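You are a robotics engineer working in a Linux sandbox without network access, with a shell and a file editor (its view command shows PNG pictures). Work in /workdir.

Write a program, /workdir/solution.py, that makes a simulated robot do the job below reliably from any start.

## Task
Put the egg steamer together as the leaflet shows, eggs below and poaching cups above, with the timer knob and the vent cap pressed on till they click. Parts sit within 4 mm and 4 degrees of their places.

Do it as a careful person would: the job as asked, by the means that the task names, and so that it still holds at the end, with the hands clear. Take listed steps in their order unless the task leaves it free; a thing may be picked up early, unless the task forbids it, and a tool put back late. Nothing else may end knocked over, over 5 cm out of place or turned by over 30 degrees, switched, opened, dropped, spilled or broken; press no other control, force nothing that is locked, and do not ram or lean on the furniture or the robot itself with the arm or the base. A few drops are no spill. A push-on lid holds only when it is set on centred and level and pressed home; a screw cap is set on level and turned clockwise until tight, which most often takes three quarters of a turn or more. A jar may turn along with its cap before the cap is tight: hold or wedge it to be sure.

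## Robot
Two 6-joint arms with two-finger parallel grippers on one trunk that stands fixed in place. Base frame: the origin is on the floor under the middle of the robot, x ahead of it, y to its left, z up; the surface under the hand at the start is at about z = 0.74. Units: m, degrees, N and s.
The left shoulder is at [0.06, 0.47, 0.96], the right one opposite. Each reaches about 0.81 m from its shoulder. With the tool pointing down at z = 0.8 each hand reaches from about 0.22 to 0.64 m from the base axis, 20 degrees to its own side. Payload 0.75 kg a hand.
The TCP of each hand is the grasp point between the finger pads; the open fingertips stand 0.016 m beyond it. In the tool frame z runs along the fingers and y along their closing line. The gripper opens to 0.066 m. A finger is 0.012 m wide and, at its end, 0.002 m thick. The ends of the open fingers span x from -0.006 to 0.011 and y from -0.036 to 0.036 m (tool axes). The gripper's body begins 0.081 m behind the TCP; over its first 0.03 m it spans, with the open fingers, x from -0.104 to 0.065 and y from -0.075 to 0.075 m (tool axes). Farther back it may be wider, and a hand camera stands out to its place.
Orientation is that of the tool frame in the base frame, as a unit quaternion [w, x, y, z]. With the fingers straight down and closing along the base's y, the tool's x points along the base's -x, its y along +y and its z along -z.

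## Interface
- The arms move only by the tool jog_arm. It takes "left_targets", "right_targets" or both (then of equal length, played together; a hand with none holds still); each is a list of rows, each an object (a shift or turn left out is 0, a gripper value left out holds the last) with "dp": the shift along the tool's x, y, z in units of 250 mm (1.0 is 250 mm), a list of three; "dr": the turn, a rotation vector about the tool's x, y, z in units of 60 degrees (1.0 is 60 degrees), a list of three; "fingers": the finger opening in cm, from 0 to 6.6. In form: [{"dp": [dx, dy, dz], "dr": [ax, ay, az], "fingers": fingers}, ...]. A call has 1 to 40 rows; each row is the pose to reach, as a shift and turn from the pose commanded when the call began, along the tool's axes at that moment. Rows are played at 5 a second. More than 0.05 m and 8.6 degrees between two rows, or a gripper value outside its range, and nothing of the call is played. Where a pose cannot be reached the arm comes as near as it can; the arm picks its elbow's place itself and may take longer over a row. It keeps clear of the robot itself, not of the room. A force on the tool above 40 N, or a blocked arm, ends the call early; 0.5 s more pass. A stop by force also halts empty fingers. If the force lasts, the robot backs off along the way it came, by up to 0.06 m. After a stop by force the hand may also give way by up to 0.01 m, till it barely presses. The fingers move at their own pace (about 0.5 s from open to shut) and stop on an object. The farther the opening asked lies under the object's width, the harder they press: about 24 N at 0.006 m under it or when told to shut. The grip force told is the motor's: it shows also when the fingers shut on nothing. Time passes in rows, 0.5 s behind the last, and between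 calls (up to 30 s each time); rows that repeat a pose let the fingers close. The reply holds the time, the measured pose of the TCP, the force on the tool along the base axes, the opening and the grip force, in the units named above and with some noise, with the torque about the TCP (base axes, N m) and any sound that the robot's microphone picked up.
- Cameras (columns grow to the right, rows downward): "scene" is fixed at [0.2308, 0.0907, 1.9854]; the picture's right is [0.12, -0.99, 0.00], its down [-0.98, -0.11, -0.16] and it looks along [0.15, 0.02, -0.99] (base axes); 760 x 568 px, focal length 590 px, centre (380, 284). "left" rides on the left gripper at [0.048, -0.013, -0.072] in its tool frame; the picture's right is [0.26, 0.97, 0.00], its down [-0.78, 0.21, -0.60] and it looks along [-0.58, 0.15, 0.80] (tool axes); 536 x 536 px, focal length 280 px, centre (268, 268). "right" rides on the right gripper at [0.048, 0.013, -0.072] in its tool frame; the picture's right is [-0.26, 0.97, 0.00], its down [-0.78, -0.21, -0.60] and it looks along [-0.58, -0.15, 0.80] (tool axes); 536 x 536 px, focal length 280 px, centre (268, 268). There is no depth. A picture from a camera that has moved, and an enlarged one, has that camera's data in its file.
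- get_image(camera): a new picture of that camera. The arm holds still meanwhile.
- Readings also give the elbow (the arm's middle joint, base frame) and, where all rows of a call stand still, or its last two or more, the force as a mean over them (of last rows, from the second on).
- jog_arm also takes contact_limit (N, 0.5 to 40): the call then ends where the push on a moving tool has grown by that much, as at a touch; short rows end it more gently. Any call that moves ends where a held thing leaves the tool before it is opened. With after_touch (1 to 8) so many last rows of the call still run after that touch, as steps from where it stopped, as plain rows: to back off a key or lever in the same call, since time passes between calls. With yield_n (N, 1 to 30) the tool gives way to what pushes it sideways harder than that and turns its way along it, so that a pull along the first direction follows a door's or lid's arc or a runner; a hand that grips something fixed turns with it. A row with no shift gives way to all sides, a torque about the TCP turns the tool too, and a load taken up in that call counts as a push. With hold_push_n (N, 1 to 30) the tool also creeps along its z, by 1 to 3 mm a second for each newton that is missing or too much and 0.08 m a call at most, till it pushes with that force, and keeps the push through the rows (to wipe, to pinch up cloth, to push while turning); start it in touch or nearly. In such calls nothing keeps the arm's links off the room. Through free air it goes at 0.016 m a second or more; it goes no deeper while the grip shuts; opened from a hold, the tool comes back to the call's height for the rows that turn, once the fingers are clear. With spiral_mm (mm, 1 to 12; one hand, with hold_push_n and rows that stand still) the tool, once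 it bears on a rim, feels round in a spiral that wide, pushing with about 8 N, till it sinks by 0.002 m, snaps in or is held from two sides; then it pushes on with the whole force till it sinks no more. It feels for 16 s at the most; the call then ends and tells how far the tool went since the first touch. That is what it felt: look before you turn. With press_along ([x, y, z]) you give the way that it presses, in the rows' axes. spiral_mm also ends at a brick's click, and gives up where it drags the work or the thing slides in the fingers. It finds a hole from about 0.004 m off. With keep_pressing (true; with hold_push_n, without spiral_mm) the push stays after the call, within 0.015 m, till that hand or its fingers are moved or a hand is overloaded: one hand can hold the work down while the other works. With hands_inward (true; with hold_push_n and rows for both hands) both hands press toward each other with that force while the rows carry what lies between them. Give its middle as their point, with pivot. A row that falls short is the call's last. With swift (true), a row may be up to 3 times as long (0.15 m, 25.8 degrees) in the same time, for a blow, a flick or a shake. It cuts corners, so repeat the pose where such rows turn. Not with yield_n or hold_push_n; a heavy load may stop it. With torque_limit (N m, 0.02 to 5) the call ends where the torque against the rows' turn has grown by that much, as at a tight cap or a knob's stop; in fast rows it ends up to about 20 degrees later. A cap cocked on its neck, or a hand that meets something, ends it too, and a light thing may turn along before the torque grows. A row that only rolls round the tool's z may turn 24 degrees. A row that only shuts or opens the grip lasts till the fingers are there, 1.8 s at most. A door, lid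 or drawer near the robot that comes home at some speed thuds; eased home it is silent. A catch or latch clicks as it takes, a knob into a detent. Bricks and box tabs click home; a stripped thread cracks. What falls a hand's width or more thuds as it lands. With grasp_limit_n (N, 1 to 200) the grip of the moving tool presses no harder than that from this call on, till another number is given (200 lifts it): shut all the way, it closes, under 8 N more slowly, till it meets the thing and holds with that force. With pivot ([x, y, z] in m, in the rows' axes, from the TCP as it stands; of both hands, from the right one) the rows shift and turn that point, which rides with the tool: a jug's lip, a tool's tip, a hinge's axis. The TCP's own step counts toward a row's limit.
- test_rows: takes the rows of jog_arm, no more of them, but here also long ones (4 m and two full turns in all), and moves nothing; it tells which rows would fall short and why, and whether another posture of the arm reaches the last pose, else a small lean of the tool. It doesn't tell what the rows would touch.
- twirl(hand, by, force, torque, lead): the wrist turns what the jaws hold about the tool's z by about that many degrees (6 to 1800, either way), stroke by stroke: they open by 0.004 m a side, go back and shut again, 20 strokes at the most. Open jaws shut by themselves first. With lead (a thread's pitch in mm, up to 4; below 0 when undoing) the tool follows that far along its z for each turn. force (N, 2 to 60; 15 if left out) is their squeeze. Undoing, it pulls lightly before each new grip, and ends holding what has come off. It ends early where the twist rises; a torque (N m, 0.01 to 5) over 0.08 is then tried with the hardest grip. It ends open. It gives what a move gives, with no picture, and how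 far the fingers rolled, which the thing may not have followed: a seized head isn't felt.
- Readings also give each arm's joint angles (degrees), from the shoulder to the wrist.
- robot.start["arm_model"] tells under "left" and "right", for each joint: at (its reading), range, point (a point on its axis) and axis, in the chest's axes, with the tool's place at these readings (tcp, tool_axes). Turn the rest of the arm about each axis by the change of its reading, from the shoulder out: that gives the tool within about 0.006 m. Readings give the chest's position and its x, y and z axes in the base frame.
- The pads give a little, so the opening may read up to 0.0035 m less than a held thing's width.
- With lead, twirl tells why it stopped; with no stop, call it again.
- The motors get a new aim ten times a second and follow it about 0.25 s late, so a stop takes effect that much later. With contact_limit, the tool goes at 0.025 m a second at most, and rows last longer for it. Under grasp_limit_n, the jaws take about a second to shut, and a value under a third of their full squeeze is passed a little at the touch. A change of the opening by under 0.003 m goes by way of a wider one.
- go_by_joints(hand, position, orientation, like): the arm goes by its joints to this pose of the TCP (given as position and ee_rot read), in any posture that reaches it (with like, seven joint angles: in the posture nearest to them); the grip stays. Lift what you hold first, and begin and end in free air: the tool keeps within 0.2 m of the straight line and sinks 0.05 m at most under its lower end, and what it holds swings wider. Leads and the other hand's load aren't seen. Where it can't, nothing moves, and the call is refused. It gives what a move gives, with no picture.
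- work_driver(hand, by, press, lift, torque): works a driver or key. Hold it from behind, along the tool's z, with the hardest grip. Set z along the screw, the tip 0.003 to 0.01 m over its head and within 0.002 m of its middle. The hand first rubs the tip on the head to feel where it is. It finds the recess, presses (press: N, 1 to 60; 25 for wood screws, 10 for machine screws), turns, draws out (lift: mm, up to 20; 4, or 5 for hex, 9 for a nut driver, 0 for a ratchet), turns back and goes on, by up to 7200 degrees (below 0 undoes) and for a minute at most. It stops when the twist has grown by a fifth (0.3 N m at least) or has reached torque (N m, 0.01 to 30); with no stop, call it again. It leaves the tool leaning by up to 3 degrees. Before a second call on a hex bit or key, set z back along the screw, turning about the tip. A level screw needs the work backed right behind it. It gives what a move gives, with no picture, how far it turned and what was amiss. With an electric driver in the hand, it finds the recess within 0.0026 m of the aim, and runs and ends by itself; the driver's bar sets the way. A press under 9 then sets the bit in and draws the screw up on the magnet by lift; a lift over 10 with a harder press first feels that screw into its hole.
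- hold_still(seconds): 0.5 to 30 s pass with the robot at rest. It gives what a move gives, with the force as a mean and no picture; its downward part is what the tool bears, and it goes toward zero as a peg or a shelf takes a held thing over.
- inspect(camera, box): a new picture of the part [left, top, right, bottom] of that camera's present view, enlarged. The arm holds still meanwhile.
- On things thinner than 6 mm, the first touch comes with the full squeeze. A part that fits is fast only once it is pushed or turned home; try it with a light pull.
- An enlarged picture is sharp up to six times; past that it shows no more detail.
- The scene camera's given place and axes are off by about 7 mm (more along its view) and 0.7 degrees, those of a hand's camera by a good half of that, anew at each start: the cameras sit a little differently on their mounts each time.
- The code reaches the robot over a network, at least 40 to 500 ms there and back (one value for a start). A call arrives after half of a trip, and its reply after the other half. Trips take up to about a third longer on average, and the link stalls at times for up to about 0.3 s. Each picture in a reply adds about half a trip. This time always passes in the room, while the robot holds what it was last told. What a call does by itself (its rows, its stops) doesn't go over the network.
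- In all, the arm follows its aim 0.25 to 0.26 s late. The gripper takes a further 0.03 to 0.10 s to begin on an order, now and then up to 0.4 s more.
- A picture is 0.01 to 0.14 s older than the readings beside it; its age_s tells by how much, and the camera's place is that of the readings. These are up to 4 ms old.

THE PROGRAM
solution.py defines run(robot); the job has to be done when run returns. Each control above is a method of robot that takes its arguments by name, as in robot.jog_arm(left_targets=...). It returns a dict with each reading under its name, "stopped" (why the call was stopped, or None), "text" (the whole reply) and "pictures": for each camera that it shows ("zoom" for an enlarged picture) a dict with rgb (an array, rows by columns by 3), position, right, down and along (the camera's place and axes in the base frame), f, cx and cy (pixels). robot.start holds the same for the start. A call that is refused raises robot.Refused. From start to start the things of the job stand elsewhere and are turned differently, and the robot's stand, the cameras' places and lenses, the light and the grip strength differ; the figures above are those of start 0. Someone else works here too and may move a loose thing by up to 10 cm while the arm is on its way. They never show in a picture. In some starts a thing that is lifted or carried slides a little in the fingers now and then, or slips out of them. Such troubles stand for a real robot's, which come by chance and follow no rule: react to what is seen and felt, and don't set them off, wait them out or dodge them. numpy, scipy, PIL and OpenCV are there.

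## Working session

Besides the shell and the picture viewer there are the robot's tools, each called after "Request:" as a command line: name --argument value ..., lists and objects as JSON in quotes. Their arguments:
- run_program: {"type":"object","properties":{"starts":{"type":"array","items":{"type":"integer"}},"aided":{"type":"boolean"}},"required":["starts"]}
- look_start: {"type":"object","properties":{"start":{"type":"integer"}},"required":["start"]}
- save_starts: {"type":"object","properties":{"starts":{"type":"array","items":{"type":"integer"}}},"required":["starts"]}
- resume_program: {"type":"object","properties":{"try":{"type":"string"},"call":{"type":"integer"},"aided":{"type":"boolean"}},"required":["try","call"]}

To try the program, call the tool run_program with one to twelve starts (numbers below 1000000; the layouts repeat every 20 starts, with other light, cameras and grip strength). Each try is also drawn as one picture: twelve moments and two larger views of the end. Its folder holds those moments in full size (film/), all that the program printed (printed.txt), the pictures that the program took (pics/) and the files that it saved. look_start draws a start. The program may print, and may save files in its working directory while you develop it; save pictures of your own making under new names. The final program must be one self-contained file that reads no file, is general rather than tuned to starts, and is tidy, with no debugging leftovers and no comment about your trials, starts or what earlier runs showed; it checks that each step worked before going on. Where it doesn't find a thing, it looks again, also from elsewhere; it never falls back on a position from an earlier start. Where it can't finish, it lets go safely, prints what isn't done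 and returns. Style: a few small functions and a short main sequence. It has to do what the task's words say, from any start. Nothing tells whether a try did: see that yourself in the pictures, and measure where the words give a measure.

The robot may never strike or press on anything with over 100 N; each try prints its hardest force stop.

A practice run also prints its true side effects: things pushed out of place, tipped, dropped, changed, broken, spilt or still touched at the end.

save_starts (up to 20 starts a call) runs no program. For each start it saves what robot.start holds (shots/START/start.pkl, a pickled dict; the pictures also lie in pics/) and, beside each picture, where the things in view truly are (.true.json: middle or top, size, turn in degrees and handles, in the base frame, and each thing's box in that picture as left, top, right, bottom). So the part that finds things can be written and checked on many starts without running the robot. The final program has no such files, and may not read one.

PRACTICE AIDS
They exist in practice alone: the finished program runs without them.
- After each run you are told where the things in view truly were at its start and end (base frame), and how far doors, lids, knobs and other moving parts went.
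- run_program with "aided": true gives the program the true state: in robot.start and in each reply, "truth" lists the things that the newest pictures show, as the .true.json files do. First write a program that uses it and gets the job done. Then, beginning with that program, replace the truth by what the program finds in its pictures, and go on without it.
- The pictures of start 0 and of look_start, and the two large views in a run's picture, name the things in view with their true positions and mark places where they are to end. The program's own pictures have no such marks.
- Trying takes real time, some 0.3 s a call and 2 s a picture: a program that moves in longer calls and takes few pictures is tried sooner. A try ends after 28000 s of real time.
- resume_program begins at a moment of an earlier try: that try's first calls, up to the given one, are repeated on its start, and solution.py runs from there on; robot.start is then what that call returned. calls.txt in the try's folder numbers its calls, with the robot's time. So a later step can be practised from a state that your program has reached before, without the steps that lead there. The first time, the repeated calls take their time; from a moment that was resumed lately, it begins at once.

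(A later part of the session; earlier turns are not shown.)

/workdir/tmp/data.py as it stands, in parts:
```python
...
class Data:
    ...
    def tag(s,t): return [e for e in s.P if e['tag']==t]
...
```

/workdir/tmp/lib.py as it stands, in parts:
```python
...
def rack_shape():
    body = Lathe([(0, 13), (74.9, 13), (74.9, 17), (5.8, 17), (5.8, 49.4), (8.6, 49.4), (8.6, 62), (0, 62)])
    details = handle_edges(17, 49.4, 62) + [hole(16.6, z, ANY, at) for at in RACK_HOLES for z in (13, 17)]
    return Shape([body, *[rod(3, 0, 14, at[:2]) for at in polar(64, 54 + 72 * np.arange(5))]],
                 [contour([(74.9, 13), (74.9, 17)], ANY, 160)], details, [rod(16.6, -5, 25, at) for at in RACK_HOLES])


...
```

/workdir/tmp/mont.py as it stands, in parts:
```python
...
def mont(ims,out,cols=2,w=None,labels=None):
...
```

```bash
cd /workdir && cat dev/e_arm.py dev/f_room.py
```

```text
# ---------------------------------------------------------------- the arms

UPPER_ARM, FOREARM, HAND = np.array([60.0, 0, 300]), 300.0, 199.7
JOINT_AXES = (2, 1, 1, 2, 1, 2)
LINK_WEIGHTS = ((1, 7.7, (20, 0, 240)), (2, 3.1, (0, 0, 105)), (3, 4.0, (0, 0, -49)), (4, 1.1, (0, 0, 47)),
                (5, 6.9, (-10, 0, -105)))
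GIVE = np.array([0.3, 0.17, 0.107, 0.5, 0.5, 0.5])  # degrees per N m
FRICTION = np.array([0.26, 0.17, 0.5, 0.18, 0.15, 0.33])  # degrees of command that do not move a joint
LOAD_FRICTION = np.array([0, 0.073, 0, 0, 0, 0])
OPEN = 66.0
# Sigmas of an arm's errors: joint zeros, pose of its foot, pose of its camera, bending under weight.
ERROR_SPREAD = np.array([2, 1, 1, 3, 3, 3, 12, 12, 3, 0.2, 0.2, 0.01, 4, 4, 4, 0.5, 0.5, 0.5, 0.03, 0.05, 0.3, 0.3])


class Setback(Exception):
    """A step did not go as planned."""


class Arm:
    """One arm: its kinematics, its calibration, and moves that make up for sag and friction."""

    def __init__(self, robot, side):
        self.robot, self.side = robot, side
        model = robot.start["arm_model"][side]
        self.foot = shift(1000 * (np.array(robot.start["chest position"]) + model["point"][1]))
        self.outward = np.sign(self.foot[1, 3])
        self.signs = np.array([-self.outward, 1, 1, -self.outward, 1, -self.outward])
        self.errors = np.zeros(len(ERROR_SPREAD))
        self.command = None
        self.load = self.grasp = self.other = None
        self.read(robot.start)
        self.mount = inv(self.links(self.joints)[-1]) @ View(robot.start["pictures"][side]).told

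    def links(self, q):
        steps = (self.foot @ rot_z(q[0]), rot_y(q[1]), shift(UPPER_ARM) @ rot_y(q[2]),
                 shift(0, 0, FOREARM) @ rot_z(q[3]), rot_y(q[4]), rot_z(q[5]) @ shift(0, 0, HAND))
        return list(itertools.accumulate(steps, np.matmul))

    def rates(self, q, point=(0, 0, 0)):
        """Shift and turn of a point of the hand for one degree of each joint."""
        links = np.array(self.links(q))
        axes = links[np.arange(6), :3, JOINT_AXES]
        return np.c_[np.radians(np.cross(axes, apply(links[-1], point) - links[:, :3, 3])), axes].T

    def weight_torques(self, q):
        links = np.array(self.links(q))
        axes = links[np.arange(6), :3, JOINT_AXES]
        torques = np.zeros(6)
        for link, weight, centre in LINK_WEIGHTS:
            lever = apply(links[link], centre) - links[:, :3, 3]
            torques[:link + 1] += weight * (lever[:, 0] * axes[:, 1] - lever[:, 1] * axes[:, 0])[:link + 1] / 1000
        return torques

    def deviation(self, q, errors):
        return errors[:6] + np.r_[0, errors[18:], 0] * self.weight_torques(q)

    def stand(self, errors):
        return self.foot @ from_twist(errors[6:12])

    def tool(self, q=None, errors=None):
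        """The true pose of the tool at these joint readings."""
        q, errors = self.joints if q is None else q, self.errors if errors is None else errors
        return self.stand(errors) @ inv(self.foot) @ self.links(q + self.deviation(q, errors))[-1]

    def lens(self, errors=None):
        """The camera's pose in the tool frame."""
        return self.mount @ from_twist((self.errors if errors is None else errors)[12:18])

    def postures(self, poses):
        """Joint readings for many tool poses, bending aside; the elbow is NaN out of reach."""
        poses = inv(self.stand(self.errors)) @ poses
        wrist = poses[..., :3, 3] - HAND * poses[..., :3, 2]
        out, upper, crook = np.hypot(wrist[..., 0], wrist[..., 1]), norm(UPPER_ARM), np.arctan2(*UPPER_ARM[::2])
        cosine = (out ** 2 + wrist[..., 2] ** 2 - upper ** 2 - FOREARM ** 2) / (2 * upper * FOREARM)
        bend = np.arccos(np.clip(cosine, -1, 1))
        lean = np.arctan2(out, wrist[..., 2]) - np.arctan2(FOREARM * np.sin(bend), upper + FOREARM * np.cos(bend))
        waist, pitch = np.arctan2(wrist[..., 1], wrist[..., 0]), lean + bend
        ahead, left = polar(1, np.degrees(waist)), polar(1, np.degrees(waist) + 90)
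        sine, cos = np.sin(pitch)[..., None], np.cos(pitch)[..., None]
        hand = np.stack([ahead * cos - UP * sine, left, ahead * sine + UP * cos], -2) @ poses[..., :3, :3]
        return np.degrees(np.stack([
            waist, lean - crook, np.where(cosine > 1, np.nan, bend + crook),
            np.arctan2(hand[..., 1, 2], hand[..., 0, 2]), np.arccos(np.clip(hand[..., 2, 2], -1, 1)),
            np.arctan2(hand[..., 2, 1], -hand[..., 2, 0])], -1)) - self.errors[:6]

    def posture(self, pose):
        q = self.postures(pose)
        if not within_limits(q, 0):
            raise Setback("a pose is out of reach")
        return q + self.errors[:6] - self.deviation(q, self.errors)

    def read(self, reply):
        """Takes a reply's readings; the pose sharpens the rounded joint angles."""
        q = np.delete(reply[self.side + "_joint angles"], 2) * self.signs
        told = shift(1000 * np.array(reply[self.side + "_position"]))
        told[:3, :3] = Rotation.from_quat(np.roll(reply[self.side + "_ee_rot"], -1)).as_matrix()
        own = self.links(q)[-1]
        weights = np.repeat([0.25, 0.75], 3)
        miss = weights * np.r_[(told - own)[:3, 3], to_twist(told @ inv(own))[3:]]
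        rates = weights[:, None] * self.rates(q)
        self.joints = q + np.linalg.solve(rates.T @ rates + np.eye(6), rates.T @ miss)
        self.opening = 1000 * reply[self.side + "_gripper_width"]
        self.reply = reply

    def call(self, control, **arguments):
        try:
            reply = control(**arguments)
        except self.robot.Refused as refusal:
            raise Setback(str(refusal)) from refusal
        self.read(reply)
        self.other.read(reply)
        if self.load:
            self.load.pose = self.tool() @ self.grasp
        if reply["stopped"]:
            self.command = None
            raise Setback(reply["stopped"])

    def go_by_joints(self, q):
        """A move through free air that also makes the commanded pose known."""
        pose = self.links(q + self.lead(q, 0))[-1]
        self.call(self.robot.go_by_joints, hand=self.side, position=(pose[:3, 3] / 1000).tolist(),
                  orientation=np.roll(Rotation.from_matrix(pose[:3, :3]).as_quat(), 1).tolist(),
                  like=np.insert(q * self.signs, 2, 0).tolist())
        self.command = pose

    def commanded(self):
        """The commanded pose; after a stop it can only be guessed."""
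        return self.links(self.joints + self.lead(self.joints, 0))[-1] if self.command is None else self.command

    def send(self, poses, opening=None, **options):
        """Plays commanded poses as rows."""
        track = [self.commanded()]
        for pose in poses:
            count = int(span(track[-1], pose, 49, 8.5)) + 1
            track += [between(track[-1], pose, (k + 1) / count) for k in range(count)]
        for first in range(0, len(track) - 1, 40):
            twists = [to_twist(inv(track[first]) @ pose).round(6) for pose in track[first + 1:first + 41]]
            rows = [{"dp": (t[:3] / 250).tolist(), "dr": (t[3:] / 60).tolist()} for t in twists]
            if opening is not None:
                rows[0]["fingers"] = float(np.clip(opening, 0, OPEN)) / 10
            self.call(self.robot.jog_arm, **{self.side + "_targets": rows}, **options)
            self.command = None if self.command is None else track[first + len(rows)]

    def lead(self, q, way):
        """How far the command has to lie ahead of joints that move this way (-1, 0 or 1 each)."""
        torques = self.weight_torques(q)
        return way * (FRICTION + LOAD_FRICTION * np.abs(torques)) - GIVE * torques

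    def commands(self, path):
        """The commanded poses that take the joints through these postures."""
        poses, last, way = [], self.joints, np.zeros(6)
        for q in path:
            moving = np.abs(q - last) > 0.02
            way = np.where(moving, np.sign(q - last), way)
            last = np.where(moving, q, last)
            poses.append(self.links(q + self.lead(q, way))[-1])
        return poses

    def follow(self, path, opening=None):
        self.send(self.commands([*path, path[-1]]), opening)
        if np.abs(self.joints - path[-1]).max() > 4:
            self.command = None
            raise Setback("the arm did not get where it was sent")

    def sweep(self, start, end, pace=38):
        """Postures from one to another, easing in and out."""
        poses = [self.links(q)[-1] for q in np.linspace(start, end, 6)]
        count = int(1.57 * 5 * max(span(a, b, pace, 8.2) for a, b in zip(poses, poses[1:]))) + 1
        return [start + (end - start) * share for share in eased(count)]

    def straight(self, pose, pace=20):
        """Postures along a straight line, easing in and out."""
        start = self.tool()
        count = int(1.5 * span(start, pose, pace, 6)) + 1
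        return [self.posture(between(start, pose, share)) for share in eased(count)]

    def glide(self, pose, pace=20, opening=None):
        self.follow(self.straight(pose, pace), opening)

    def run_in(self, pose):
        """A way down to a pose that takes up each joint's slack: its first posture and its commands.

        The commands share one orientation, as pure shifts land the same way each time and turns do not.
        """
        goal = self.posture(pose)
        elbow = 1 if goal[2] > self.posture(shift(0, 0, 1) @ pose)[2] else -1
        way = np.array([1, 1, elbow, -1, -1, 1])
        back = self.rates(goal, (0, 0, -HAND))[:3] @ (way * [-0.25, 0.2 * elbow - 0.8, -0.8, 0, 0, 0])
        last = self.links(goal + self.lead(goal, way))[-1]
        return (self.posture(shift(back) @ pose) - way * [0, 0.1, 0.1, 0.7, 0.9, 0.7],
                [shift(back * share) @ last for share in (1, 0.5, 0.15, 0, 0)])

    def land(self, pose, point, tolerance, opening=None):
        """Comes down until a point of the hand is where it would be at this tool pose, ready to sink on."""
        fix = np.zeros(3)
        for attempt in range(5):
            first, poses = self.run_in(pose)
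            lead_up = self.commands(self.straight(self.tool(first), 12))
            self.send([shift(fix) @ each for each in lead_up + poses], opening)
            miss = apply(pose, point) - apply(self.tool(), point)
            if norm(miss * [1, 1, 0.3]) < tolerance * (1 + 0.25 * attempt):
                return
            fix += 0.9 * miss
            if norm(fix * [1, 1, 0.5]) > 7:
                break
        raise Setback("the hand does not settle")

    def push(self, offset, pace=4):
        """Shifts the command without turning it."""
        start = self.commanded()
        count = int(norm(offset) / pace) + 1
        self.send([shift(offset * min((k + 1) / count, 1)) @ start for k in range(count + 1)])

    def sink_to(self, pose):
        self.push(UP * (pose - self.tool())[2, 3])

    def give(self, force, point):
        """How far the command has to shift for a blocked point of the hand to push with this force."""
        rates = self.rates(self.joints, point)[:3]
        return rates @ (GIVE * np.degrees(rates.T @ force) / 1000)

    def grip(self, opening):
        self.send([self.commanded()] * 2, opening)

    def bodies(self):
        """The arm's (shape, pose) pairs."""
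        links = self.stand(self.errors) @ inv(self.foot) @ self.links(self.joints + self.errors[:6])
        return [(hand_shape(round(self.opening)), self.tool()), (LINK_SHAPE, links[2]),
                (LINK_SHAPE, links[1] @ swing(UP, UPPER_ARM))]


def span(a, b, length, angle):
    """The step between two poses in units of a length or an angle, whichever counts more."""
    step = to_twist(inv(a) @ b)
    return max(norm(step[:3]) / length, norm(step[3:]) / angle)


def within_limits(q, margin=1.0):
    low = np.array([-100, -60, 17, -150, 6, -173]) + margin * np.array([0, 0, 7, 50, 12, 8])
    high = np.array([100, 70.5, 162, 150, 124, 173]) - margin * np.array([0, 1.5, 8, 50, 8, 8])
    camera_clear = (q[..., 4] < 108 - 8 * margin) | (np.abs(q[..., 5]) < 130 - 8 * margin)
    return ((q > low) & (q < high)).all(-1) & camera_clear


# ---------------------------------------------------------------- things, gaps and routes

PARK = np.array([38.0, 10, 98, -56, 109, 0])


class Thing:
    def __init__(self, kind, pose):
        self.kind, self.shape, self.pose = kind, SHAPES[kind], pose
        self.seat = None
        self.score = 0

    @property
    def middle(self):
        return apply(self.pose, [0, 0, MIDDLE[self.kind]])

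    @property
    def skin(self):
        return apply(self.pose, self.shape.skin)


def without(things, *left_out):
    return [thing for thing in things if thing not in left_out]


def gaps(poses, points, things, far=20.0):
    """For each pose, the gaps from points that ride on it to each thing and, last, to the table."""
    poses = np.asarray(poses)
    cloud = points @ poses[:, :3, :3].swapaxes(1, 2) + poses[:, None, :3, 3]
    found = np.full((len(poses), len(things) + 1), far)
    found[:, -1] = np.minimum(cloud[..., 2].min(1) - TABLE, far)
    owners, cloud = np.repeat(np.arange(len(poses)), len(points)), cloud.reshape(-1, 3)
    x, y, z = cloud.T.copy()
    for k, thing in enumerate(things):
        skin = thing.skin
        low, high = skin.min(0) - far, skin.max(0) + far
        near = np.flatnonzero((z < high[2]) & (x > low[0]) & (x < high[0]) & (y > low[1]) & (y < high[1]))
        if len(near):
            np.minimum.at(found[:, k], owners[near], thing.shape.distance(apply(inv(thing.pose), cloud[near])))
    return found


def raised(arm, q, height):
    """The posture with the tool lifted to at least this height, drawn in where the arm is too short."""
    pose = arm.tool(q)
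    if height <= pose[2, 3]:
        return q
    pose = shift(0, 0, height - pose[2, 3]) @ pose
    inward = unit((arm.foot - pose)[:3, 3] * [1, 1, 0])
    choices = arm.postures(np.array([shift(inward * step) @ pose for step in range(0, 150, 3)]))
    return choices[np.argmax(choices[:, 2] > min(q[2], 30))]


def travel(arm, goal, things, opening=None):
    """Takes the hand and its load to a posture, no higher than it takes to clear everything."""
    points = hand_shape(round(arm.opening)).skin
    if arm.load:
        points = np.vstack([points, apply(arm.grasp, arm.load.shape.skin)])
    obstacles, routes = without(things, arm.load), []
    for height in TABLE + np.arange(60, 400, 30):
        corners = [arm.joints, raised(arm, arm.joints, height), raised(arm, goal, height), goal]
        if not within_limits(np.array(corners[1:]), -0.1).all():
            continue
        up, across, down = (gaps([arm.tool(q) for q in subdivided(leg, [2, 2, 3, 6, 6, 10])], points, obstacles).min(1)
                            for leg in zip(corners, corners[1:]))
        routes.append((min(up.min() - min(up[0], 12) + 1.5, across.min() - 18, down.min() - min(down[-1], 12) + 1.5), corners))
        if routes[-1][0] > 0:
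            break
    spare, corners = max(routes, key=lambda route: route[0], default=(-99, None))
    if spare < -9:
        raise Setback("there is no free way")
    path = [q for a, b in zip(corners, corners[1:]) if np.abs(a - b).max() > 0.5
            for q in arm.sweep(a, b, 30 if arm.load else 42)]
    arm.follow(path or [goal], opening)


def park(arm, things):
    posture = PARK * np.where([1, 0, 0, 1, 0, 1], arm.outward, 1)
    if np.abs(arm.joints - posture).max() > 3:
        travel(arm, posture, things)
```

```bash
cd /workdir && cat dev/g_sight.py dev/h_find.py dev/x7.py
```

```text
# ---------------------------------------------------------------- the cameras

class Eyes:
    """Takes pictures and gives them the calibrated places of their cameras."""

    def __init__(self, robot, arms):
        self.robot, self.arms = robot, {arm.side: arm for arm in arms}
        self.whole = {name: View(picture) for name, picture in robot.start["pictures"].items()}
        self.scene = self.whole["scene"].told

    def place(self, camera):
        return self.scene if camera == "scene" else self.arms[camera].tool() @ self.arms[camera].lens()

    def view(self, camera, points=None):
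        """A new picture, enlarged to these points; None if they are out of sight."""
        whole, frame = self.whole[camera], None
        whole.pose = self.place(camera)
        if points is not None:
            pixels = whole.project(points)
            if whole.holds(pixels).mean() < 0.25:
                return None
            low, high = np.maximum(pixels.min(0), 0), np.minimum(pixels.max(0), whole.size)
            size = np.clip(high - low, whole.size.max() / 6, whole.size)
            corner = np.clip((low + high - size) / 2, 0, whole.size - size)
            frame = np.r_[corner, corner + size].round().astype(int).tolist() if (size < 0.85 * whole.size).any() else None
        reply = self.robot.inspect(camera=camera, box=frame) if frame else self.robot.get_image(camera=camera)
        view = View(reply["pictures"]["zoom" if frame else camera])
        view.pose = whole.pose
        for side, arm in self.arms.items():
            view.blockers += [(fingers_shape(round(arm.opening)), arm.tool())] if side == camera else arm.bodies()
        return view


def ball(centre, radius):
    return centre + np.vstack([circle(radius * np.cos(a), 8, radius * np.sin(a)) for a in (-1, 0, 1)])


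def base_misfits(arm, errors, sightings, base):
    """How far the base, as seen from each posture, lies from where it stands, in sigmas."""
    lens, misfits = arm.lens(errors), []
    centre = shift(35, 0, 50)
    for q, seen in sightings:
        expected = inv(arm.tool(q, errors) @ lens) @ base.pose @ centre
        sight = (seen @ centre)[:3, 3]
        miss = (sight - expected[:3, 3]) @ swing(UP, sight)[:3, :3]
        misfits += [miss / np.hypot(0.25, norm(sight) * np.array([0.0008, 0.0008, 0.002])),
                    to_twist(inv(expected) @ seen)[3:] / 0.12]
    return np.concatenate(misfits)


def slopes(function, x):
    value = function(x)
    return value, np.array([(function(x + 0.01 * step) - value) / 0.01 for step in np.eye(len(x))]).T


def solve_errors(arm, sightings, base):
    """Robust least squares for the arm's errors; returns each sighting's worst misfit."""
    for _ in range(3):
        misfits, rates = slopes(lambda errors: base_misfits(arm, errors, sightings, base), arm.errors)
        weights = np.ones(len(misfits))
        for _ in range(5):
            step = np.linalg.solve(rates.T @ (rates * weights[:, None]) + np.diag(ERROR_SPREAD ** -2.0),
                                   -rates.T @ (weights * misfits) - arm.errors / ERROR_SPREAD ** 2)
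            worst = np.abs(misfits + rates @ step).reshape(-1, 6).max(1)
            weights = np.repeat(1 / (1 + (worst / 3) ** 4), 6)
        arm.errors = arm.errors + step
        if np.abs(step).max() < 1:
            break
    return worst


def viewpoints(arm, base, things, count):
    """Postures as unlike as can be from which the hand's camera sees the base, in a short tour."""
    random, postures = np.random.default_rng(0), []
    marks = apply(base.pose, np.vstack([circle(91, 10, 65), [(162, 62, 34), (162, -62, 34)]]))
    ahead = heading(base.middle - arm.foot[:3, 3])
    while len(postures) < 12 * count:
        around, steep, distance, nod, aside, roll = random.uniform([-80, 10, 170, -24, -15, -150], [80, 55, 420, -8, 15, 150])
        camera = (shift(marks.mean(0)) @ rot_z(ahead + around) @ rot_y(180 - steep) @ shift(0, 0, -distance)
                  @ rot_z(90 + roll * random.uniform()) @ turn([nod, aside, 0]))
        pose = camera @ inv(arm.mount)
        q, local = arm.postures(pose), apply(inv(camera), marks)
        if not within_limits(q) or q[2] < 32 or (np.abs(local[:, :2]) > 0.85 * local[:, 2:]).any():
            continue
        hand = apply(pose, hand_shape(OPEN).skin)
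        if hand[:, 2].min() > max(thing.skin[:, 2].max() for thing in things if thing.kind != "leaflet") + 40:
            if hand[:, 0].max() < base.middle[0] + 70:
                postures.append(q)
    postures, scale = np.array(postures), np.array([12, 25, 35, 30, 25, 70])
    chosen = [np.argmin(norm((postures - postures.mean(0)) / scale, axis=1))]
    while len(chosen) < count:
        chosen.append(np.argmax(norm((postures[:, None] - postures[chosen]) / scale, axis=2).min(1)))
    tour = [chosen.pop(0)]
    while chosen:
        chosen.sort(key=lambda k: np.abs(postures[k] - postures[tour[-1]]).max())
        tour.append(chosen.pop(0))
    return postures[tour]


def sight_base(view, base, things, doubt):
    """The base's pose as a hand's camera sees it, or None. doubt is the pointing error to allow for."""
    eye = view.pose[:3, 3]
    fit = Fit("base", base.pose, [view], [40, 40, 40, 8, 8, 8], without(things, base))
    fits = []
    for _, pose in [(0, base.pose)] + fit.slides(doubt / 57 * (norm(base.middle - eye) + 130), 5):
        turned = moved(base.pose, to_twist(swing(base.pose[:3, 3] - eye, pose[:3, 3] - eye)), eye)
        fits.append(fit.branch(turned).refine(*(14, 10)[:2 * (doubt > 2)], 7, 4, 2))
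    fit = best_of(fits).search(6).shake((4, 0, 0), (0, 4, 0), (0, 0, 5))
    return inv(view.pose) @ fit.pose if fit.score > 0.4 else None


def calibrate(eyes, arm, base, things):
    """Finds the arm's joint and camera errors by looking at the base from many postures."""
    sightings, misfits = [], []
    for q in [*viewpoints(arm, base, things, 11), None]:
        if q is None:
            park(arm, things)
        else:
            travel(arm, q, things)
        doubt = (9, 8, 5, 3, 2)[min(len(sightings), 4)]
        view = eyes.view(arm.side, np.vstack([base.skin[::5] + offset for offset in circle(8 + 9 * doubt, 4)]))
        seen = view and sight_base(view, base, things, doubt)
        if seen is not None:
            sightings.append((arm.joints, seen))
            misfits = solve_errors(arm, sightings, base)
    if np.sum(np.less(misfits, 4)) < 8:
        raise Setback(f"the {arm.side} hand's camera does not see the base where it should")


# ---------------------------------------------------------------- finding the parts

# How each part shows from above: the least and greatest radius of its outline, the circle (radius, height
# over its middle) on which its colour is taken, and that colour against the wood as log R/G, log B/G, log sum.
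LOOKS = {
    "base": ((86, 92), (87, 15), (-0.21, 0.23, 0.5)), "rack": ((73, 77), (25, -3), (-0.23, 0.32, -0.6)),
    "tier": ((88, 93), (74, 0), (-0.24, 0.26, 0.65)), "ring": ((80, 87), (84, 0), (-0.16, 0.23, -0.2)),
    "lid": ((82, 92), (62, -10), (-0.23, 0.3, 0.15)), "egg": ((20, 29), (14, 0), (0.13, -0.05, 0.05)),
    "cup": ((17, 27), (9, 0), (0.58, 0.24, -0.65)), "beaker": ((18, 32), (9, 15), (-0.55, 0.56, -0.5)),
    "cap": ((12, 17), (6, 0), (0.67, 0.23, -0.1)), "knob": ((15, 21), (9, 0), (-0.24, 0.35, -0.65)),
}
FURNITURE = ("board", "tray")
LARGE = ("tier", "base", "rack", "lid", "ring")
WORKTOP = np.stack(np.meshgrid(np.arange(200.0, 800, 2), np.arange(-720.0, 720, 2), [TABLE], indexing="ij"), -1)[:, :, 0]


def of_kind(things, *kinds):
    return [thing for thing in things if thing.kind in kinds]


def tints(colours):
    return np.log(np.stack([colours[..., 0] / colours[..., 1], colours[..., 2] / colours[..., 1], colours.sum(-1)], -1))


def attitudes(kind):
    """The ways in which a part may rest, as turns about its middle."""
    if kind in FURNITURE:
        return [rot_z(angle) for angle in range(-8, 9, 4)]
    leans = {"egg": (50, 95), "cup": (25, 85), "beaker": (89,), "cap": (30, 90), "knob": (25, 90)}.get(kind, ())
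    return ([rot_z(angle) for angle in range(0, SYMMETRY.get(kind, 1), 9 if kind == "base" else 18)]
            + [turn(polar(lean, angle)) for lean in leans for angle in range(0, 360, 90 if lean < 60 else 60)])


def resting(kind, spot, attitude, things):
    """The pose of a part let down over this spot until it meets the table or a board."""
    pose = shift(spot[0], spot[1], TABLE) @ attitude
    if kind in (*FURNITURE, "base"):
        return pose
    pose = pose @ shift(0, 0, -MIDDLE[kind])
    pose[2, 3] += TABLE - apply(pose, SHAPES[kind].skin)[:, 2].min()
    poses = [shift(0, 0, z) @ pose for z in (0, BOARD, 12.5, 22)]
    return poses[np.argmax(gaps(poses, SHAPES[kind].skin, of_kind(things, *FURNITURE)).min(1) > -3)]


class Survey:
    """A camera's picture of the table, and the places in it where a part may be."""

    def __init__(self, view):
        self.view = view
        samples = WORKTOP[50:250:4, 135:585:4]
        self.wood = np.median(self.tints(samples)[view.holds(view.project(samples))], axis=0)

    def tints(self, points):
        return tints(self.view.colours(self.view.project(points)))

    def likeness(self, kind, middles):
        """How well the colour at these places suits the part, from 0 to 1."""
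        if kind not in LOOKS:
            return np.ones(len(middles))
        _, (radius, z), tint = LOOKS[kind]
        seen = np.median(self.tints(np.array(middles)[:, None] + circle(radius, 16, z)), axis=1) - self.wood
        spread = np.array([0.06, 0.1, 0.45]) + np.array([0.4, 0.15, 0.9]) * abs(tint[0])
        return 1 / (1 + (((seen - tint) / spread) ** 2).sum(1) ** 2 / 6)

    def roundness(self, kind, plan):
        """For each point of a level plan, how much of an outline of the part's size runs round it."""
        (least, greatest), _, _ = LOOKS[kind]
        picture = cv2.GaussianBlur(self.tints(plan) * np.float32([200, 100, 40]), (0, 0), 0.8)
        along_x, along_y = np.gradient(picture, axis=(0, 1))
        votes = np.zeros(plan.shape[:2], np.float32)
        for way in np.float32(circle(1, 24)[:12, :2]):
            slope = np.maximum(norm(way[0] * along_x + way[1] * along_y, axis=2)
                               - norm(way[1] * along_x - way[0] * along_y, axis=2), 0)
            for side in (-1, 1):
                steps = {tuple(np.int32(np.round(side * way * r / 2))) for r in range(least, greatest + 1)}
                best = np.max([np.roll(slope, step, (0, 1)) for step in steps], axis=0)
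                votes += np.log(0.1 + best ** 2 / (best ** 2 + 10)) / 24
        return np.exp(2 * cv2.GaussianBlur(votes, (0, 0), 1)) * self.view.holds(self.view.project(plan))

    def spots(self, kind):
        """The places where the part may be, the likeliest first."""
        if kind in FURNITURE:
            return [np.array([x, y, TABLE]) for x in (400, 520) for y in range(-500, 501, 125)]
        plan = WORKTOP + UP * (MIDDLE[kind] + 5)
        votes = self.roundness(kind, plan + UP * LOOKS[kind][1][1])
        peaks = (votes > 0) & (votes >= cv2.dilate(votes, np.ones((15, 15))))
        return plan[peaks][np.argsort(-votes[peaks] * self.likeness(kind, plan[peaks]))]


def vacant(kind, spot, things):
    """Whether a part's middle can be at this spot for the known things."""
    for thing in things:
        apart = norm((spot - thing.middle)[:2])
        if kind == thing.kind and apart < SHAPES[kind].radius:
            return False
        if kind in LOOKS and thing.kind in LOOKS and apart < 0.6 * LOOKS[kind][0][0] + LOOKS[thing.kind][0][0]:
            return False
    return True


def identify(kind, spot, views, things):
    """The best fit of a thing near a spot, whichever way it rests."""
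    def starts(spot):
        spread = [30, 30, 0.1, 0.01, 0.01, 20] if kind in FURNITURE else [20, 20, 6, 20, 20, 20]
        return [Fit(kind, resting(kind, spot, attitude, things), views, spread, things) for attitude in attitudes(kind)]

    fits = starts(spot)
    if kind in FURNITURE:
        return best_of([fit.search(75) for fit in fits])
    if kind in LARGE:
        middle = fits[0].branch(fits[0].pose, rough=True).search(28).middle
        fits = sorted((fit.refine(20, 12, 6) for fit in starts(middle)), key=lambda fit: fit.score)
        return best_of([fit.refine(10, 5, 3, 2) for fit in fits[-3:]]).shake((6, 0, 0), (0, 6, 0))
    fits = sorted((fit.branch(fit.pose, rough=True).refine(36, 20, 10) for fit in fits), key=lambda fit: fit.score)
    best = best_of([fit.branch(fit.pose, rough=False).refine(20, 12, 6, 4, 2) for fit in fits[-3:]])
    if kind == "egg" or tilt(best.pose) > 60:
        best = best.shake((180, 0, 0))
    return best.shake((15, 0, 0), (0, 15, 0)).refine(4, 2)


import pickle,time
np.set_printoptions(precision=2,suppress=True,linewidth=200)
OUT=open('out.txt','w');LOG=[]
def say(*a): print(*a,file=OUT,flush=True)
KIND={'steamer base':'base','egg rack':'rack','brown egg':'egg','steam ring':'ring','poaching tier':'tier','poaching cup':'cup','domed lid':'lid','water beaker':'beaker','vent cap':'cap'}
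def run(robot):
    arms=[Arm(robot,s) for s in('left','right')];arms[0].other,arms[1].other=arms[::-1]
    eyes=Eyes(robot,arms);ov=eyes.view;last={}
    class Spy:
        def inspect(s,**k): last['r']=robot.inspect(**k);return last['r']
        def get_image(s,**k): last['r']=robot.get_image(**k);return last['r']
    eyes.robot=Spy()
    def view(camera,points=None,tag=''):
        v=ov(camera,points)
        if v is not None:
            p,=last['r']['pictures'].values()
            LOG.append(dict(pic={k:x for k,x in p.items() if k!='rgb'},cam=camera,pose=v.pose,tag=tag,truth=last['r'].get('truth'),q=[a.joints for a in arms],errors=[a.errors for a in arms],opening=[a.opening for a in arms]))
        return v
    eyes.view=view
    guess=[Thing('lid',shift(x,y,750)) for x in(300,450,600) for y in range(-600,601,150)]
    for a in arms: a.go_by_joints(a.joints)
    for a in sorted(arms,key=lambda a:-a.tool()[1,3]*a.outward): park(a,guess)
    say('parked',arms[0].reply['time'])
    view('scene',tag='whole');T=last['r']['truth']
    for y in(-400,0,400): view('scene',np.array([(x,y+dy,z) for x in(215,750) for dy in(-270,270) for z in(740,800)],float),'tile')
    t,=[t for t in T if 'base' in t['name']];base=Thing('base',shift(t['centre'][0]*1000,t['centre'][1]*1000,740)@rot_z(t['yaw'])@shift(-35.5,0,0));true=base.pose
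    v=view('scene',ball(apply(base.pose,[35,0,40]),170),'base');f=Fit('base',base.pose,[v],[20,20,12,1,1,2]).search(35,5)
    eye=eyes.scene[:3,3];fix=moved(np.eye(4),to_twist(swing(f.pose[:3,2],UP)),eye);fix=shift(0,0,740-(fix@f.pose)[2,3])@fix
    eyes.scene=fix@eyes.scene;base.pose=fix@f.pose;G=base.pose@inv(true);say('base',f.score,f.departure(),to_twist(inv(true)@base.pose))
    things=[base,Thing('leaflet',shift(base.middle[0]+95,0,740))]+[Thing('lid',G@shift(t['centre'][0]*1000,t['centre'][1]*1000,750)) for t in T if 'lid' in t['name']]
    global solve_errors,sight_base
    os_,ob=solve_errors,sight_base
    def solve_errors(arm,s,b): t0=time.process_time();w=os_(arm,s,b);say('  ',w.round(1),round(time.process_time()-t0,1),arm.reply['time']);LOG[-1]['seen']=s[-1][1];return w
    for a in arms:
        try: calibrate(eyes,a,base,things)
        except Setback as e: say('SETBACK',e)
        say(a.side,a.errors,a.reply['time'])
    for a in arms: view(a.side,tag='whole')
    view('scene',tag='whole2');T=last['r']['truth']
    for t in T:
        k=KIND.get(t['name'])
        if k and k!='base':
            for c in('scene','left','right'):
                if view(c,ball(apply(G,np.array(t['centre'])*1000),SHAPES[k].radius+25),'part') is not None: LOG[-1]['of']=t
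    LOG.append(dict(gauge=G,base=base.pose,scene=eyes.scene,start={k:v for k,v in robot.start.items()}))
    pickle.dump(LOG,open('log.pkl','wb'))
```

```bash
cd /workdir && sed -i 's/polar(64, 54 + 72/polar(67, 54 + 72/' dev/c_parts.py && cat tmp/ed.py tmp/data.py tmp/par.sh tmp/t3.py tmp/v5.py tmp/lib.py | head -150; ls tmp | head -100; ls runs
```

```text
import os
os.chdir('/workdir/dev')
def sub(f,a,b):
    s=open(f).read();assert s.count(a)==1,(f,a,s.count(a));open(f,'w').write(s.replace(a,b))
def cut(f,a,b,new):
    s=open(f).read();i=s.index(a);j=s.index(b,i+1) if b else len(s);open(f,'w').write(s[:i]+new+s[j:])
import pickle,sys,time,glob,os
os.system('cat /workdir/dev/[a-w]_*.py > /workdir/tmp/lib.py') if not os.environ.get('NOCAT') else 0
from lib import *
import lib
from mont import mont
np.set_printoptions(precision=1,suppress=True,linewidth=200)
KIND={'steamer base':'base','egg rack':'rack','brown egg':'egg','steam ring':'ring','poaching tier':'tier','poaching cup':'cup','domed lid':'lid','water beaker':'beaker','vent cap':'cap'}
HALF={'rack':31,'egg':28.5,'ring':30,'tier':28,'cup':15,'lid':46.5,'beaker':30,'cap':8,'knob':10}
class Data:
    def __init__(s,n):
        run=sorted(glob.glob(f'/workdir/runs/01[01]_start{n}'))[0];L=pickle.load(open(run+'/log.pkl','rb'));s.end=L[-1];s.P=L[:-1];s.start=s.end['start']
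        fs=sorted(glob.glob(run+'/pics/*.png'),key=lambda f:int(f.split('/')[-1].split('_')[0]))[3:];assert len(fs)==len(s.P)
        for e,f in zip(s.P,fs): e['file']=f
        if n==25: s.P[-1]['errors']=pickle.load(open('/workdir/tmp/err25.pkl','rb')) if os.path.exists('/workdir/tmp/err25.pkl') else s.P[-1]['errors']
        s.arms=[Arm(s,x) for x in('left','right')];s.G=s.end['gauge'];s.base=Thing('base',s.end['base'])
        s.truth=[dict(t,kind=KIND[t['name']],c=apply(s.G,np.array(t['centre'])*1000)) for t in s.tag('whole2')[0]['truth'] if t['name'] in KIND]
    def tag(s,t): return [e for e in s.P if e['tag']==t]
    def view(s,e):
        v=View(dict(e['pic'],rgb=cv2.imread(e['file'])[:,:,::-1]))
        for a,q,er,o in zip(s.arms,e['q'],s.P[-1]['errors'],e['opening']):
            a.joints,a.errors,a.opening=q,er,o
            if a.side==e['cam']: v.pose=a.tool()@a.lens();v.blockers.append((fingers_shape(round(o)),a.tool()))
            else: v.blockers+=a.bodies()
        if e['cam']=='scene': v.pose=s.end['scene']
        return v
def draw(v,items,gain=1):
    im=np.uint8(np.clip((v.rgb-8)*gain,0,255))[:,:,::-1].copy()
    for kind,pose,*o in items:
        rows=v.visible(SHAPES[kind],pose,*o)
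        for p in v.project(apply(pose,rows[:,:3])): cv2.circle(im,tuple(np.int32(p*16)),12,(0,255,0),-1,cv2.LINE_AA,4)
    return im
#!/bin/bash
# par.sh script : run on starts 20..39 in two halves
cd /workdir/tmp; cat ../dev/[a-w]_*.py > lib.py; export NOCAT=1 OMP_NUM_THREADS=1 OPENBLAS_NUM_THREADS=1
python $1 $(seq 20 29) > o1.txt 2>&1 & python $1 $(seq 30 39) > o2.txt 2>&1; wait; cat o1.txt o2.txt
from data import *
for n in map(int,sys.argv[1:]):
    d=Data(n);W=d.view(d.tag('whole')[0]);SP=pickle.load(open(f'spots{n}.pkl','rb'));t0=time.time()
    things=[Thing(k,p) for k,p in pickle.load(open(f'found{n}.pkl','rb')) if k in FURNITURE]
    f=identify('base',SP['base'][0],[d.view(d.tag('base')[0])],things);s='base %d %s'%(100*f.score,to_twist(inv(d.base.pose)@f.pose)[[5]]);things.append(d.base)
    things+=[Thing(k,resting(k,p,np.eye(4),things)) for k in SP for p in SP[k] if k!='base']
    for kind in ['tier','rack','lid','ring','beaker','cup','cap','egg']:
        s+=f' {kind}:'
        for t,spot,me in zip([t for t in d.truth if t['kind']==kind],SP[kind],of_kind(things,kind)):
            V=[d.view(e) for e in d.tag('part') if e['of']['centre']==t['centre']]
            for v in V: v.slack=2*np.eye(3)
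            f=identify(kind,spot,V,without(things,me));me.pose=f.pose
            e=apply(f.pose,f.shape.centre)-t['c'];et=tilt(f.pose)-t['tilt'];s+=' %d'%(100*f.score)
            if norm(e)>5 or abs(et)>4: s+='(%s %d/%d)'%(e.round(),et,t['tilt'])
    print(n,s,round(time.time()-t0),flush=True)
    pickle.dump([(t.kind,t.pose) for t in things],open(f'fine{n}.pkl','wb'))
from data import *
from v3 import crop
ims=[];lab=[]
for a in sys.argv[1:]:
    n,kind,i=a.split(':');n=int(n);i=int(i);d=Data(n);F=pickle.load(open(f'fine{n}.pkl','rb'));things=[Thing(*f) for f in F]
    t=[t for t in d.truth if t['kind']==kind][i];me=of_kind(things,kind)[i]
    V=[d.view(e) for e in d.tag('part') if e['of']['centre']==t['centre']]
    for v in V: v.slack=np.eye(3)
    f=Fit(kind,me.pose,V,[20]*6,without(things,me)).refine(6,3,2)
    for k in range(3):
        v=V[min(k,len(V)-1)];ims.append(crop(v,t['c'],SHAPES[kind].radius+14,[(kind,shift(f.drifts[min(k,len(V)-1)])@f.pose)]));lab.append(a+' %d'%(100*f.scores[min(k,len(V)-1)]))
mont(ims,'a.png',6,250,lab)
"""Assembles the egg steamer in the leaflet's order. Lengths are in mm, angles in degrees."""
import functools
import itertools

import cv2
import numpy as np
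from scipy.linalg import block_diag
from scipy.optimize import least_squares
from scipy.spatial import ConvexHull
from scipy.spatial.transform import Rotation

# ---------------------------------------------------------------- poses

UP = np.array([0.0, 0.0, 1.0])
norm = np.linalg.norm


def unit(v):
    return v / np.maximum(norm(v, axis=-1, keepdims=True), 1e-9)


def turn(vector):
    """Pose that turns about a rotation vector."""
    pose = np.eye(4)
    pose[:3, :3] = cv2.Rodrigues(np.radians(np.asarray(vector, float)))[0]
    return pose


def shift(*vector):
    pose = np.eye(4)
    pose[:3, 3] = np.ravel(vector)
    return pose


def rot_y(angle):
    return turn([0, angle, 0])


def rot_z(angle):
    return turn([0, 0, angle])


def inv(pose):
    back = np.eye(4)
    back[:3, :3] = pose[:3, :3].T
    back[:3, 3] = -pose[:3, 3] @ pose[:3, :3]
    return back


def apply(pose, points):
    return np.asarray(points) @ pose[:3, :3].T + pose[:3, 3]


def from_twist(twist):
    """Pose from a shift (first three) and a rotation vector (last three)."""
    return shift(twist[:3]) @ turn(twist[3:])


def to_twist(pose):
    return np.r_[pose[:3, 3], Rotation.from_matrix(pose[:3, :3]).as_rotvec(degrees=True)]


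def between(a, b, share):
    step = to_twist(inv(a) @ b)
    return a @ from_twist(step * share)


def angle_between(a, b):
    return np.degrees(np.arctan2(norm(np.cross(a, b)), np.dot(a, b)))


def swing(a, b):
    """Shortest turn that takes direction a to direction b."""
    return turn(unit(np.cross(a, b) + [1e-8, 0, 0]) * angle_between(a, b))


def heading(v):
    return np.degrees(np.arctan2(v[1], v[0]))


def polar(radius, angle, z=0.0):
a.png
an1.py
an2.py
an3.py
b.png
b_shape_old.py
c1.py
c2.py
c3.py
c4.py
cal10.py
data.py
e1.py
ed.py
err25.pkl
f1.py
f2.py
f3.py
f4.py
f5.py
f6.py
f7.py
fine20.pkl
fine21.pkl
fine22.pkl
fine23.pkl
fine24.pkl
fine25.pkl
fine26.pkl
fine27.pkl
fine28.pkl
fine29.pkl
fine30.pkl
fine31.pkl
fine32.pkl
fine33.pkl
fine34.pkl
fine35.pkl
fine36.pkl
fine37.pkl
fine38.pkl
fine39.pkl
fitlib.py
found20.pkl
found21.pkl
found22.pkl
found23.pkl
found24.pkl
found25.pkl
found26.pkl
found27.pkl
found28.pkl
found29.pkl
found30.pkl
found31.pkl
found32.pkl
found33.pkl
found34.pkl
found35.pkl
found36.pkl
found37.pkl
found38.pkl
found39.pkl
kin.py
knobs.pkl
lib.py
load.py
m0.png
m12.png
m16.png
m4.png
m8.png
mont.py
o.txt
o1.txt
o2.txt
par.sh
poses1.pkl
q1.py
q2.py
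q3.py
q4.py
r1.py
r2.py
r3.py
r4.py
spots20.pkl
spots21.pkl
spots22.pkl
spots23.pkl
spots24.pkl
spots25.pkl
spots26.pkl
spots27.pkl
spots28.pkl
spots29.pkl
spots30.pkl
spots31.pkl
spots32.pkl
spots33.pkl
002_start2
003_start10
003_start2
004_start10
005_start10
006_start10
007_start10
007_start2
008_start10
009_start10
010_start20
010_start21
010_start22
010_start23
010_start24
010_start25
010_start26
010_start27
010_start28
010_start29
010_start30
010_start31
011_start32
011_start33
011_start34
011_start35
011_start36
011_start37
011_start38
011_start39
```

View /workdir/start0/pics/000_scene.png

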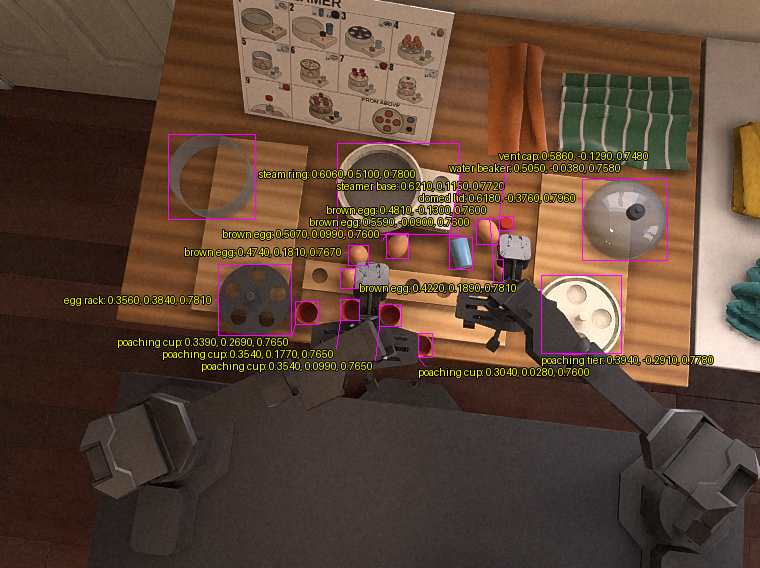

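```bash
cd /workdir/tmp && cat mont.py && cat > v6.py <<'E'
from data import *
ims=[];lab=[]
for n in range(20,40,2):
    d=Data(n);im=cv2.imread(d.tag('whole')[0]['file'])[:420];ims.append(im);lab.append(str(n))
mont(ims[:9],'a.png',3,640,lab)
E
rm -f a.png; python v6.py; cat t2.py
```

```text
import sys,cv2,numpy as np
def mont(ims,out,cols=2,w=None,labels=None):
    ims=[cv2.imread(f) if isinstance(f,str) else f for f in ims]
    if w: ims=[cv2.resize(i,(w,int(i.shape[0]*w/i.shape[1])),interpolation=cv2.INTER_AREA if w<i.shape[1] else cv2.INTER_CUBIC) for i in ims]
    H=max(i.shape[0] for i in ims);W=max(i.shape[1] for i in ims)
    rows=(len(ims)+cols-1)//cols
    M=np.zeros((H*rows,W*cols,3),np.uint8)
    for k,i in enumerate(ims):
        i=i.copy()
        if labels: cv2.putText(i,str(labels[k]),(3,14),0,0.5,(0,255,255),1)
        M[k//cols*H:k//cols*H+i.shape[0],k%cols*W:k%cols*W+i.shape[1]]=i
    cv2.imwrite(out,M)
if __name__=='__main__':
    fs=sys.argv[4:]
    mont(fs,sys.argv[1],int(sys.argv[2]),int(sys.argv[3]) or None,[f.split('/')[-1][:-4] for f in fs])
from data import *
KN=pickle.load(open('knobs.pkl','rb'))
for n in map(int,sys.argv[1:]):
    d=Data(n);S=Survey(d.view(d.tag('whole')[0]));things=[];s='';SP={}
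    for kind in ['base','tier','rack','lid','ring','beaker','cup','cap','knob','egg']:
        cs=[t['c']+UP*(MIDDLE[kind]-HALF[kind]) if kind!='base' else d.base.middle for t in d.truth if t['kind']==kind] if kind!='knob' else [KN[n]]
        sp=np.array([p for p in S.spots(kind)[:80] if vacant(kind,p,things)])
        D=norm((sp[:,None]-np.array(cs))[...,:2],axis=2);near=D<max(18,.3*SHAPES[kind].radius);r=np.where(near.any(0),near.argmax(0),-1)
        s+=f' {kind}:'+','.join(map(str,sorted(r)))+'/%d'%max(D[k,i] for i,k in enumerate(r))
        SP[kind]=sp[r]
        things+=[Thing(kind,shift(c-UP*MIDDLE[kind])) for c in cs]
    print(n,s);pickle.dump(SP,open(f'spots{n}.pkl','wb'))
```

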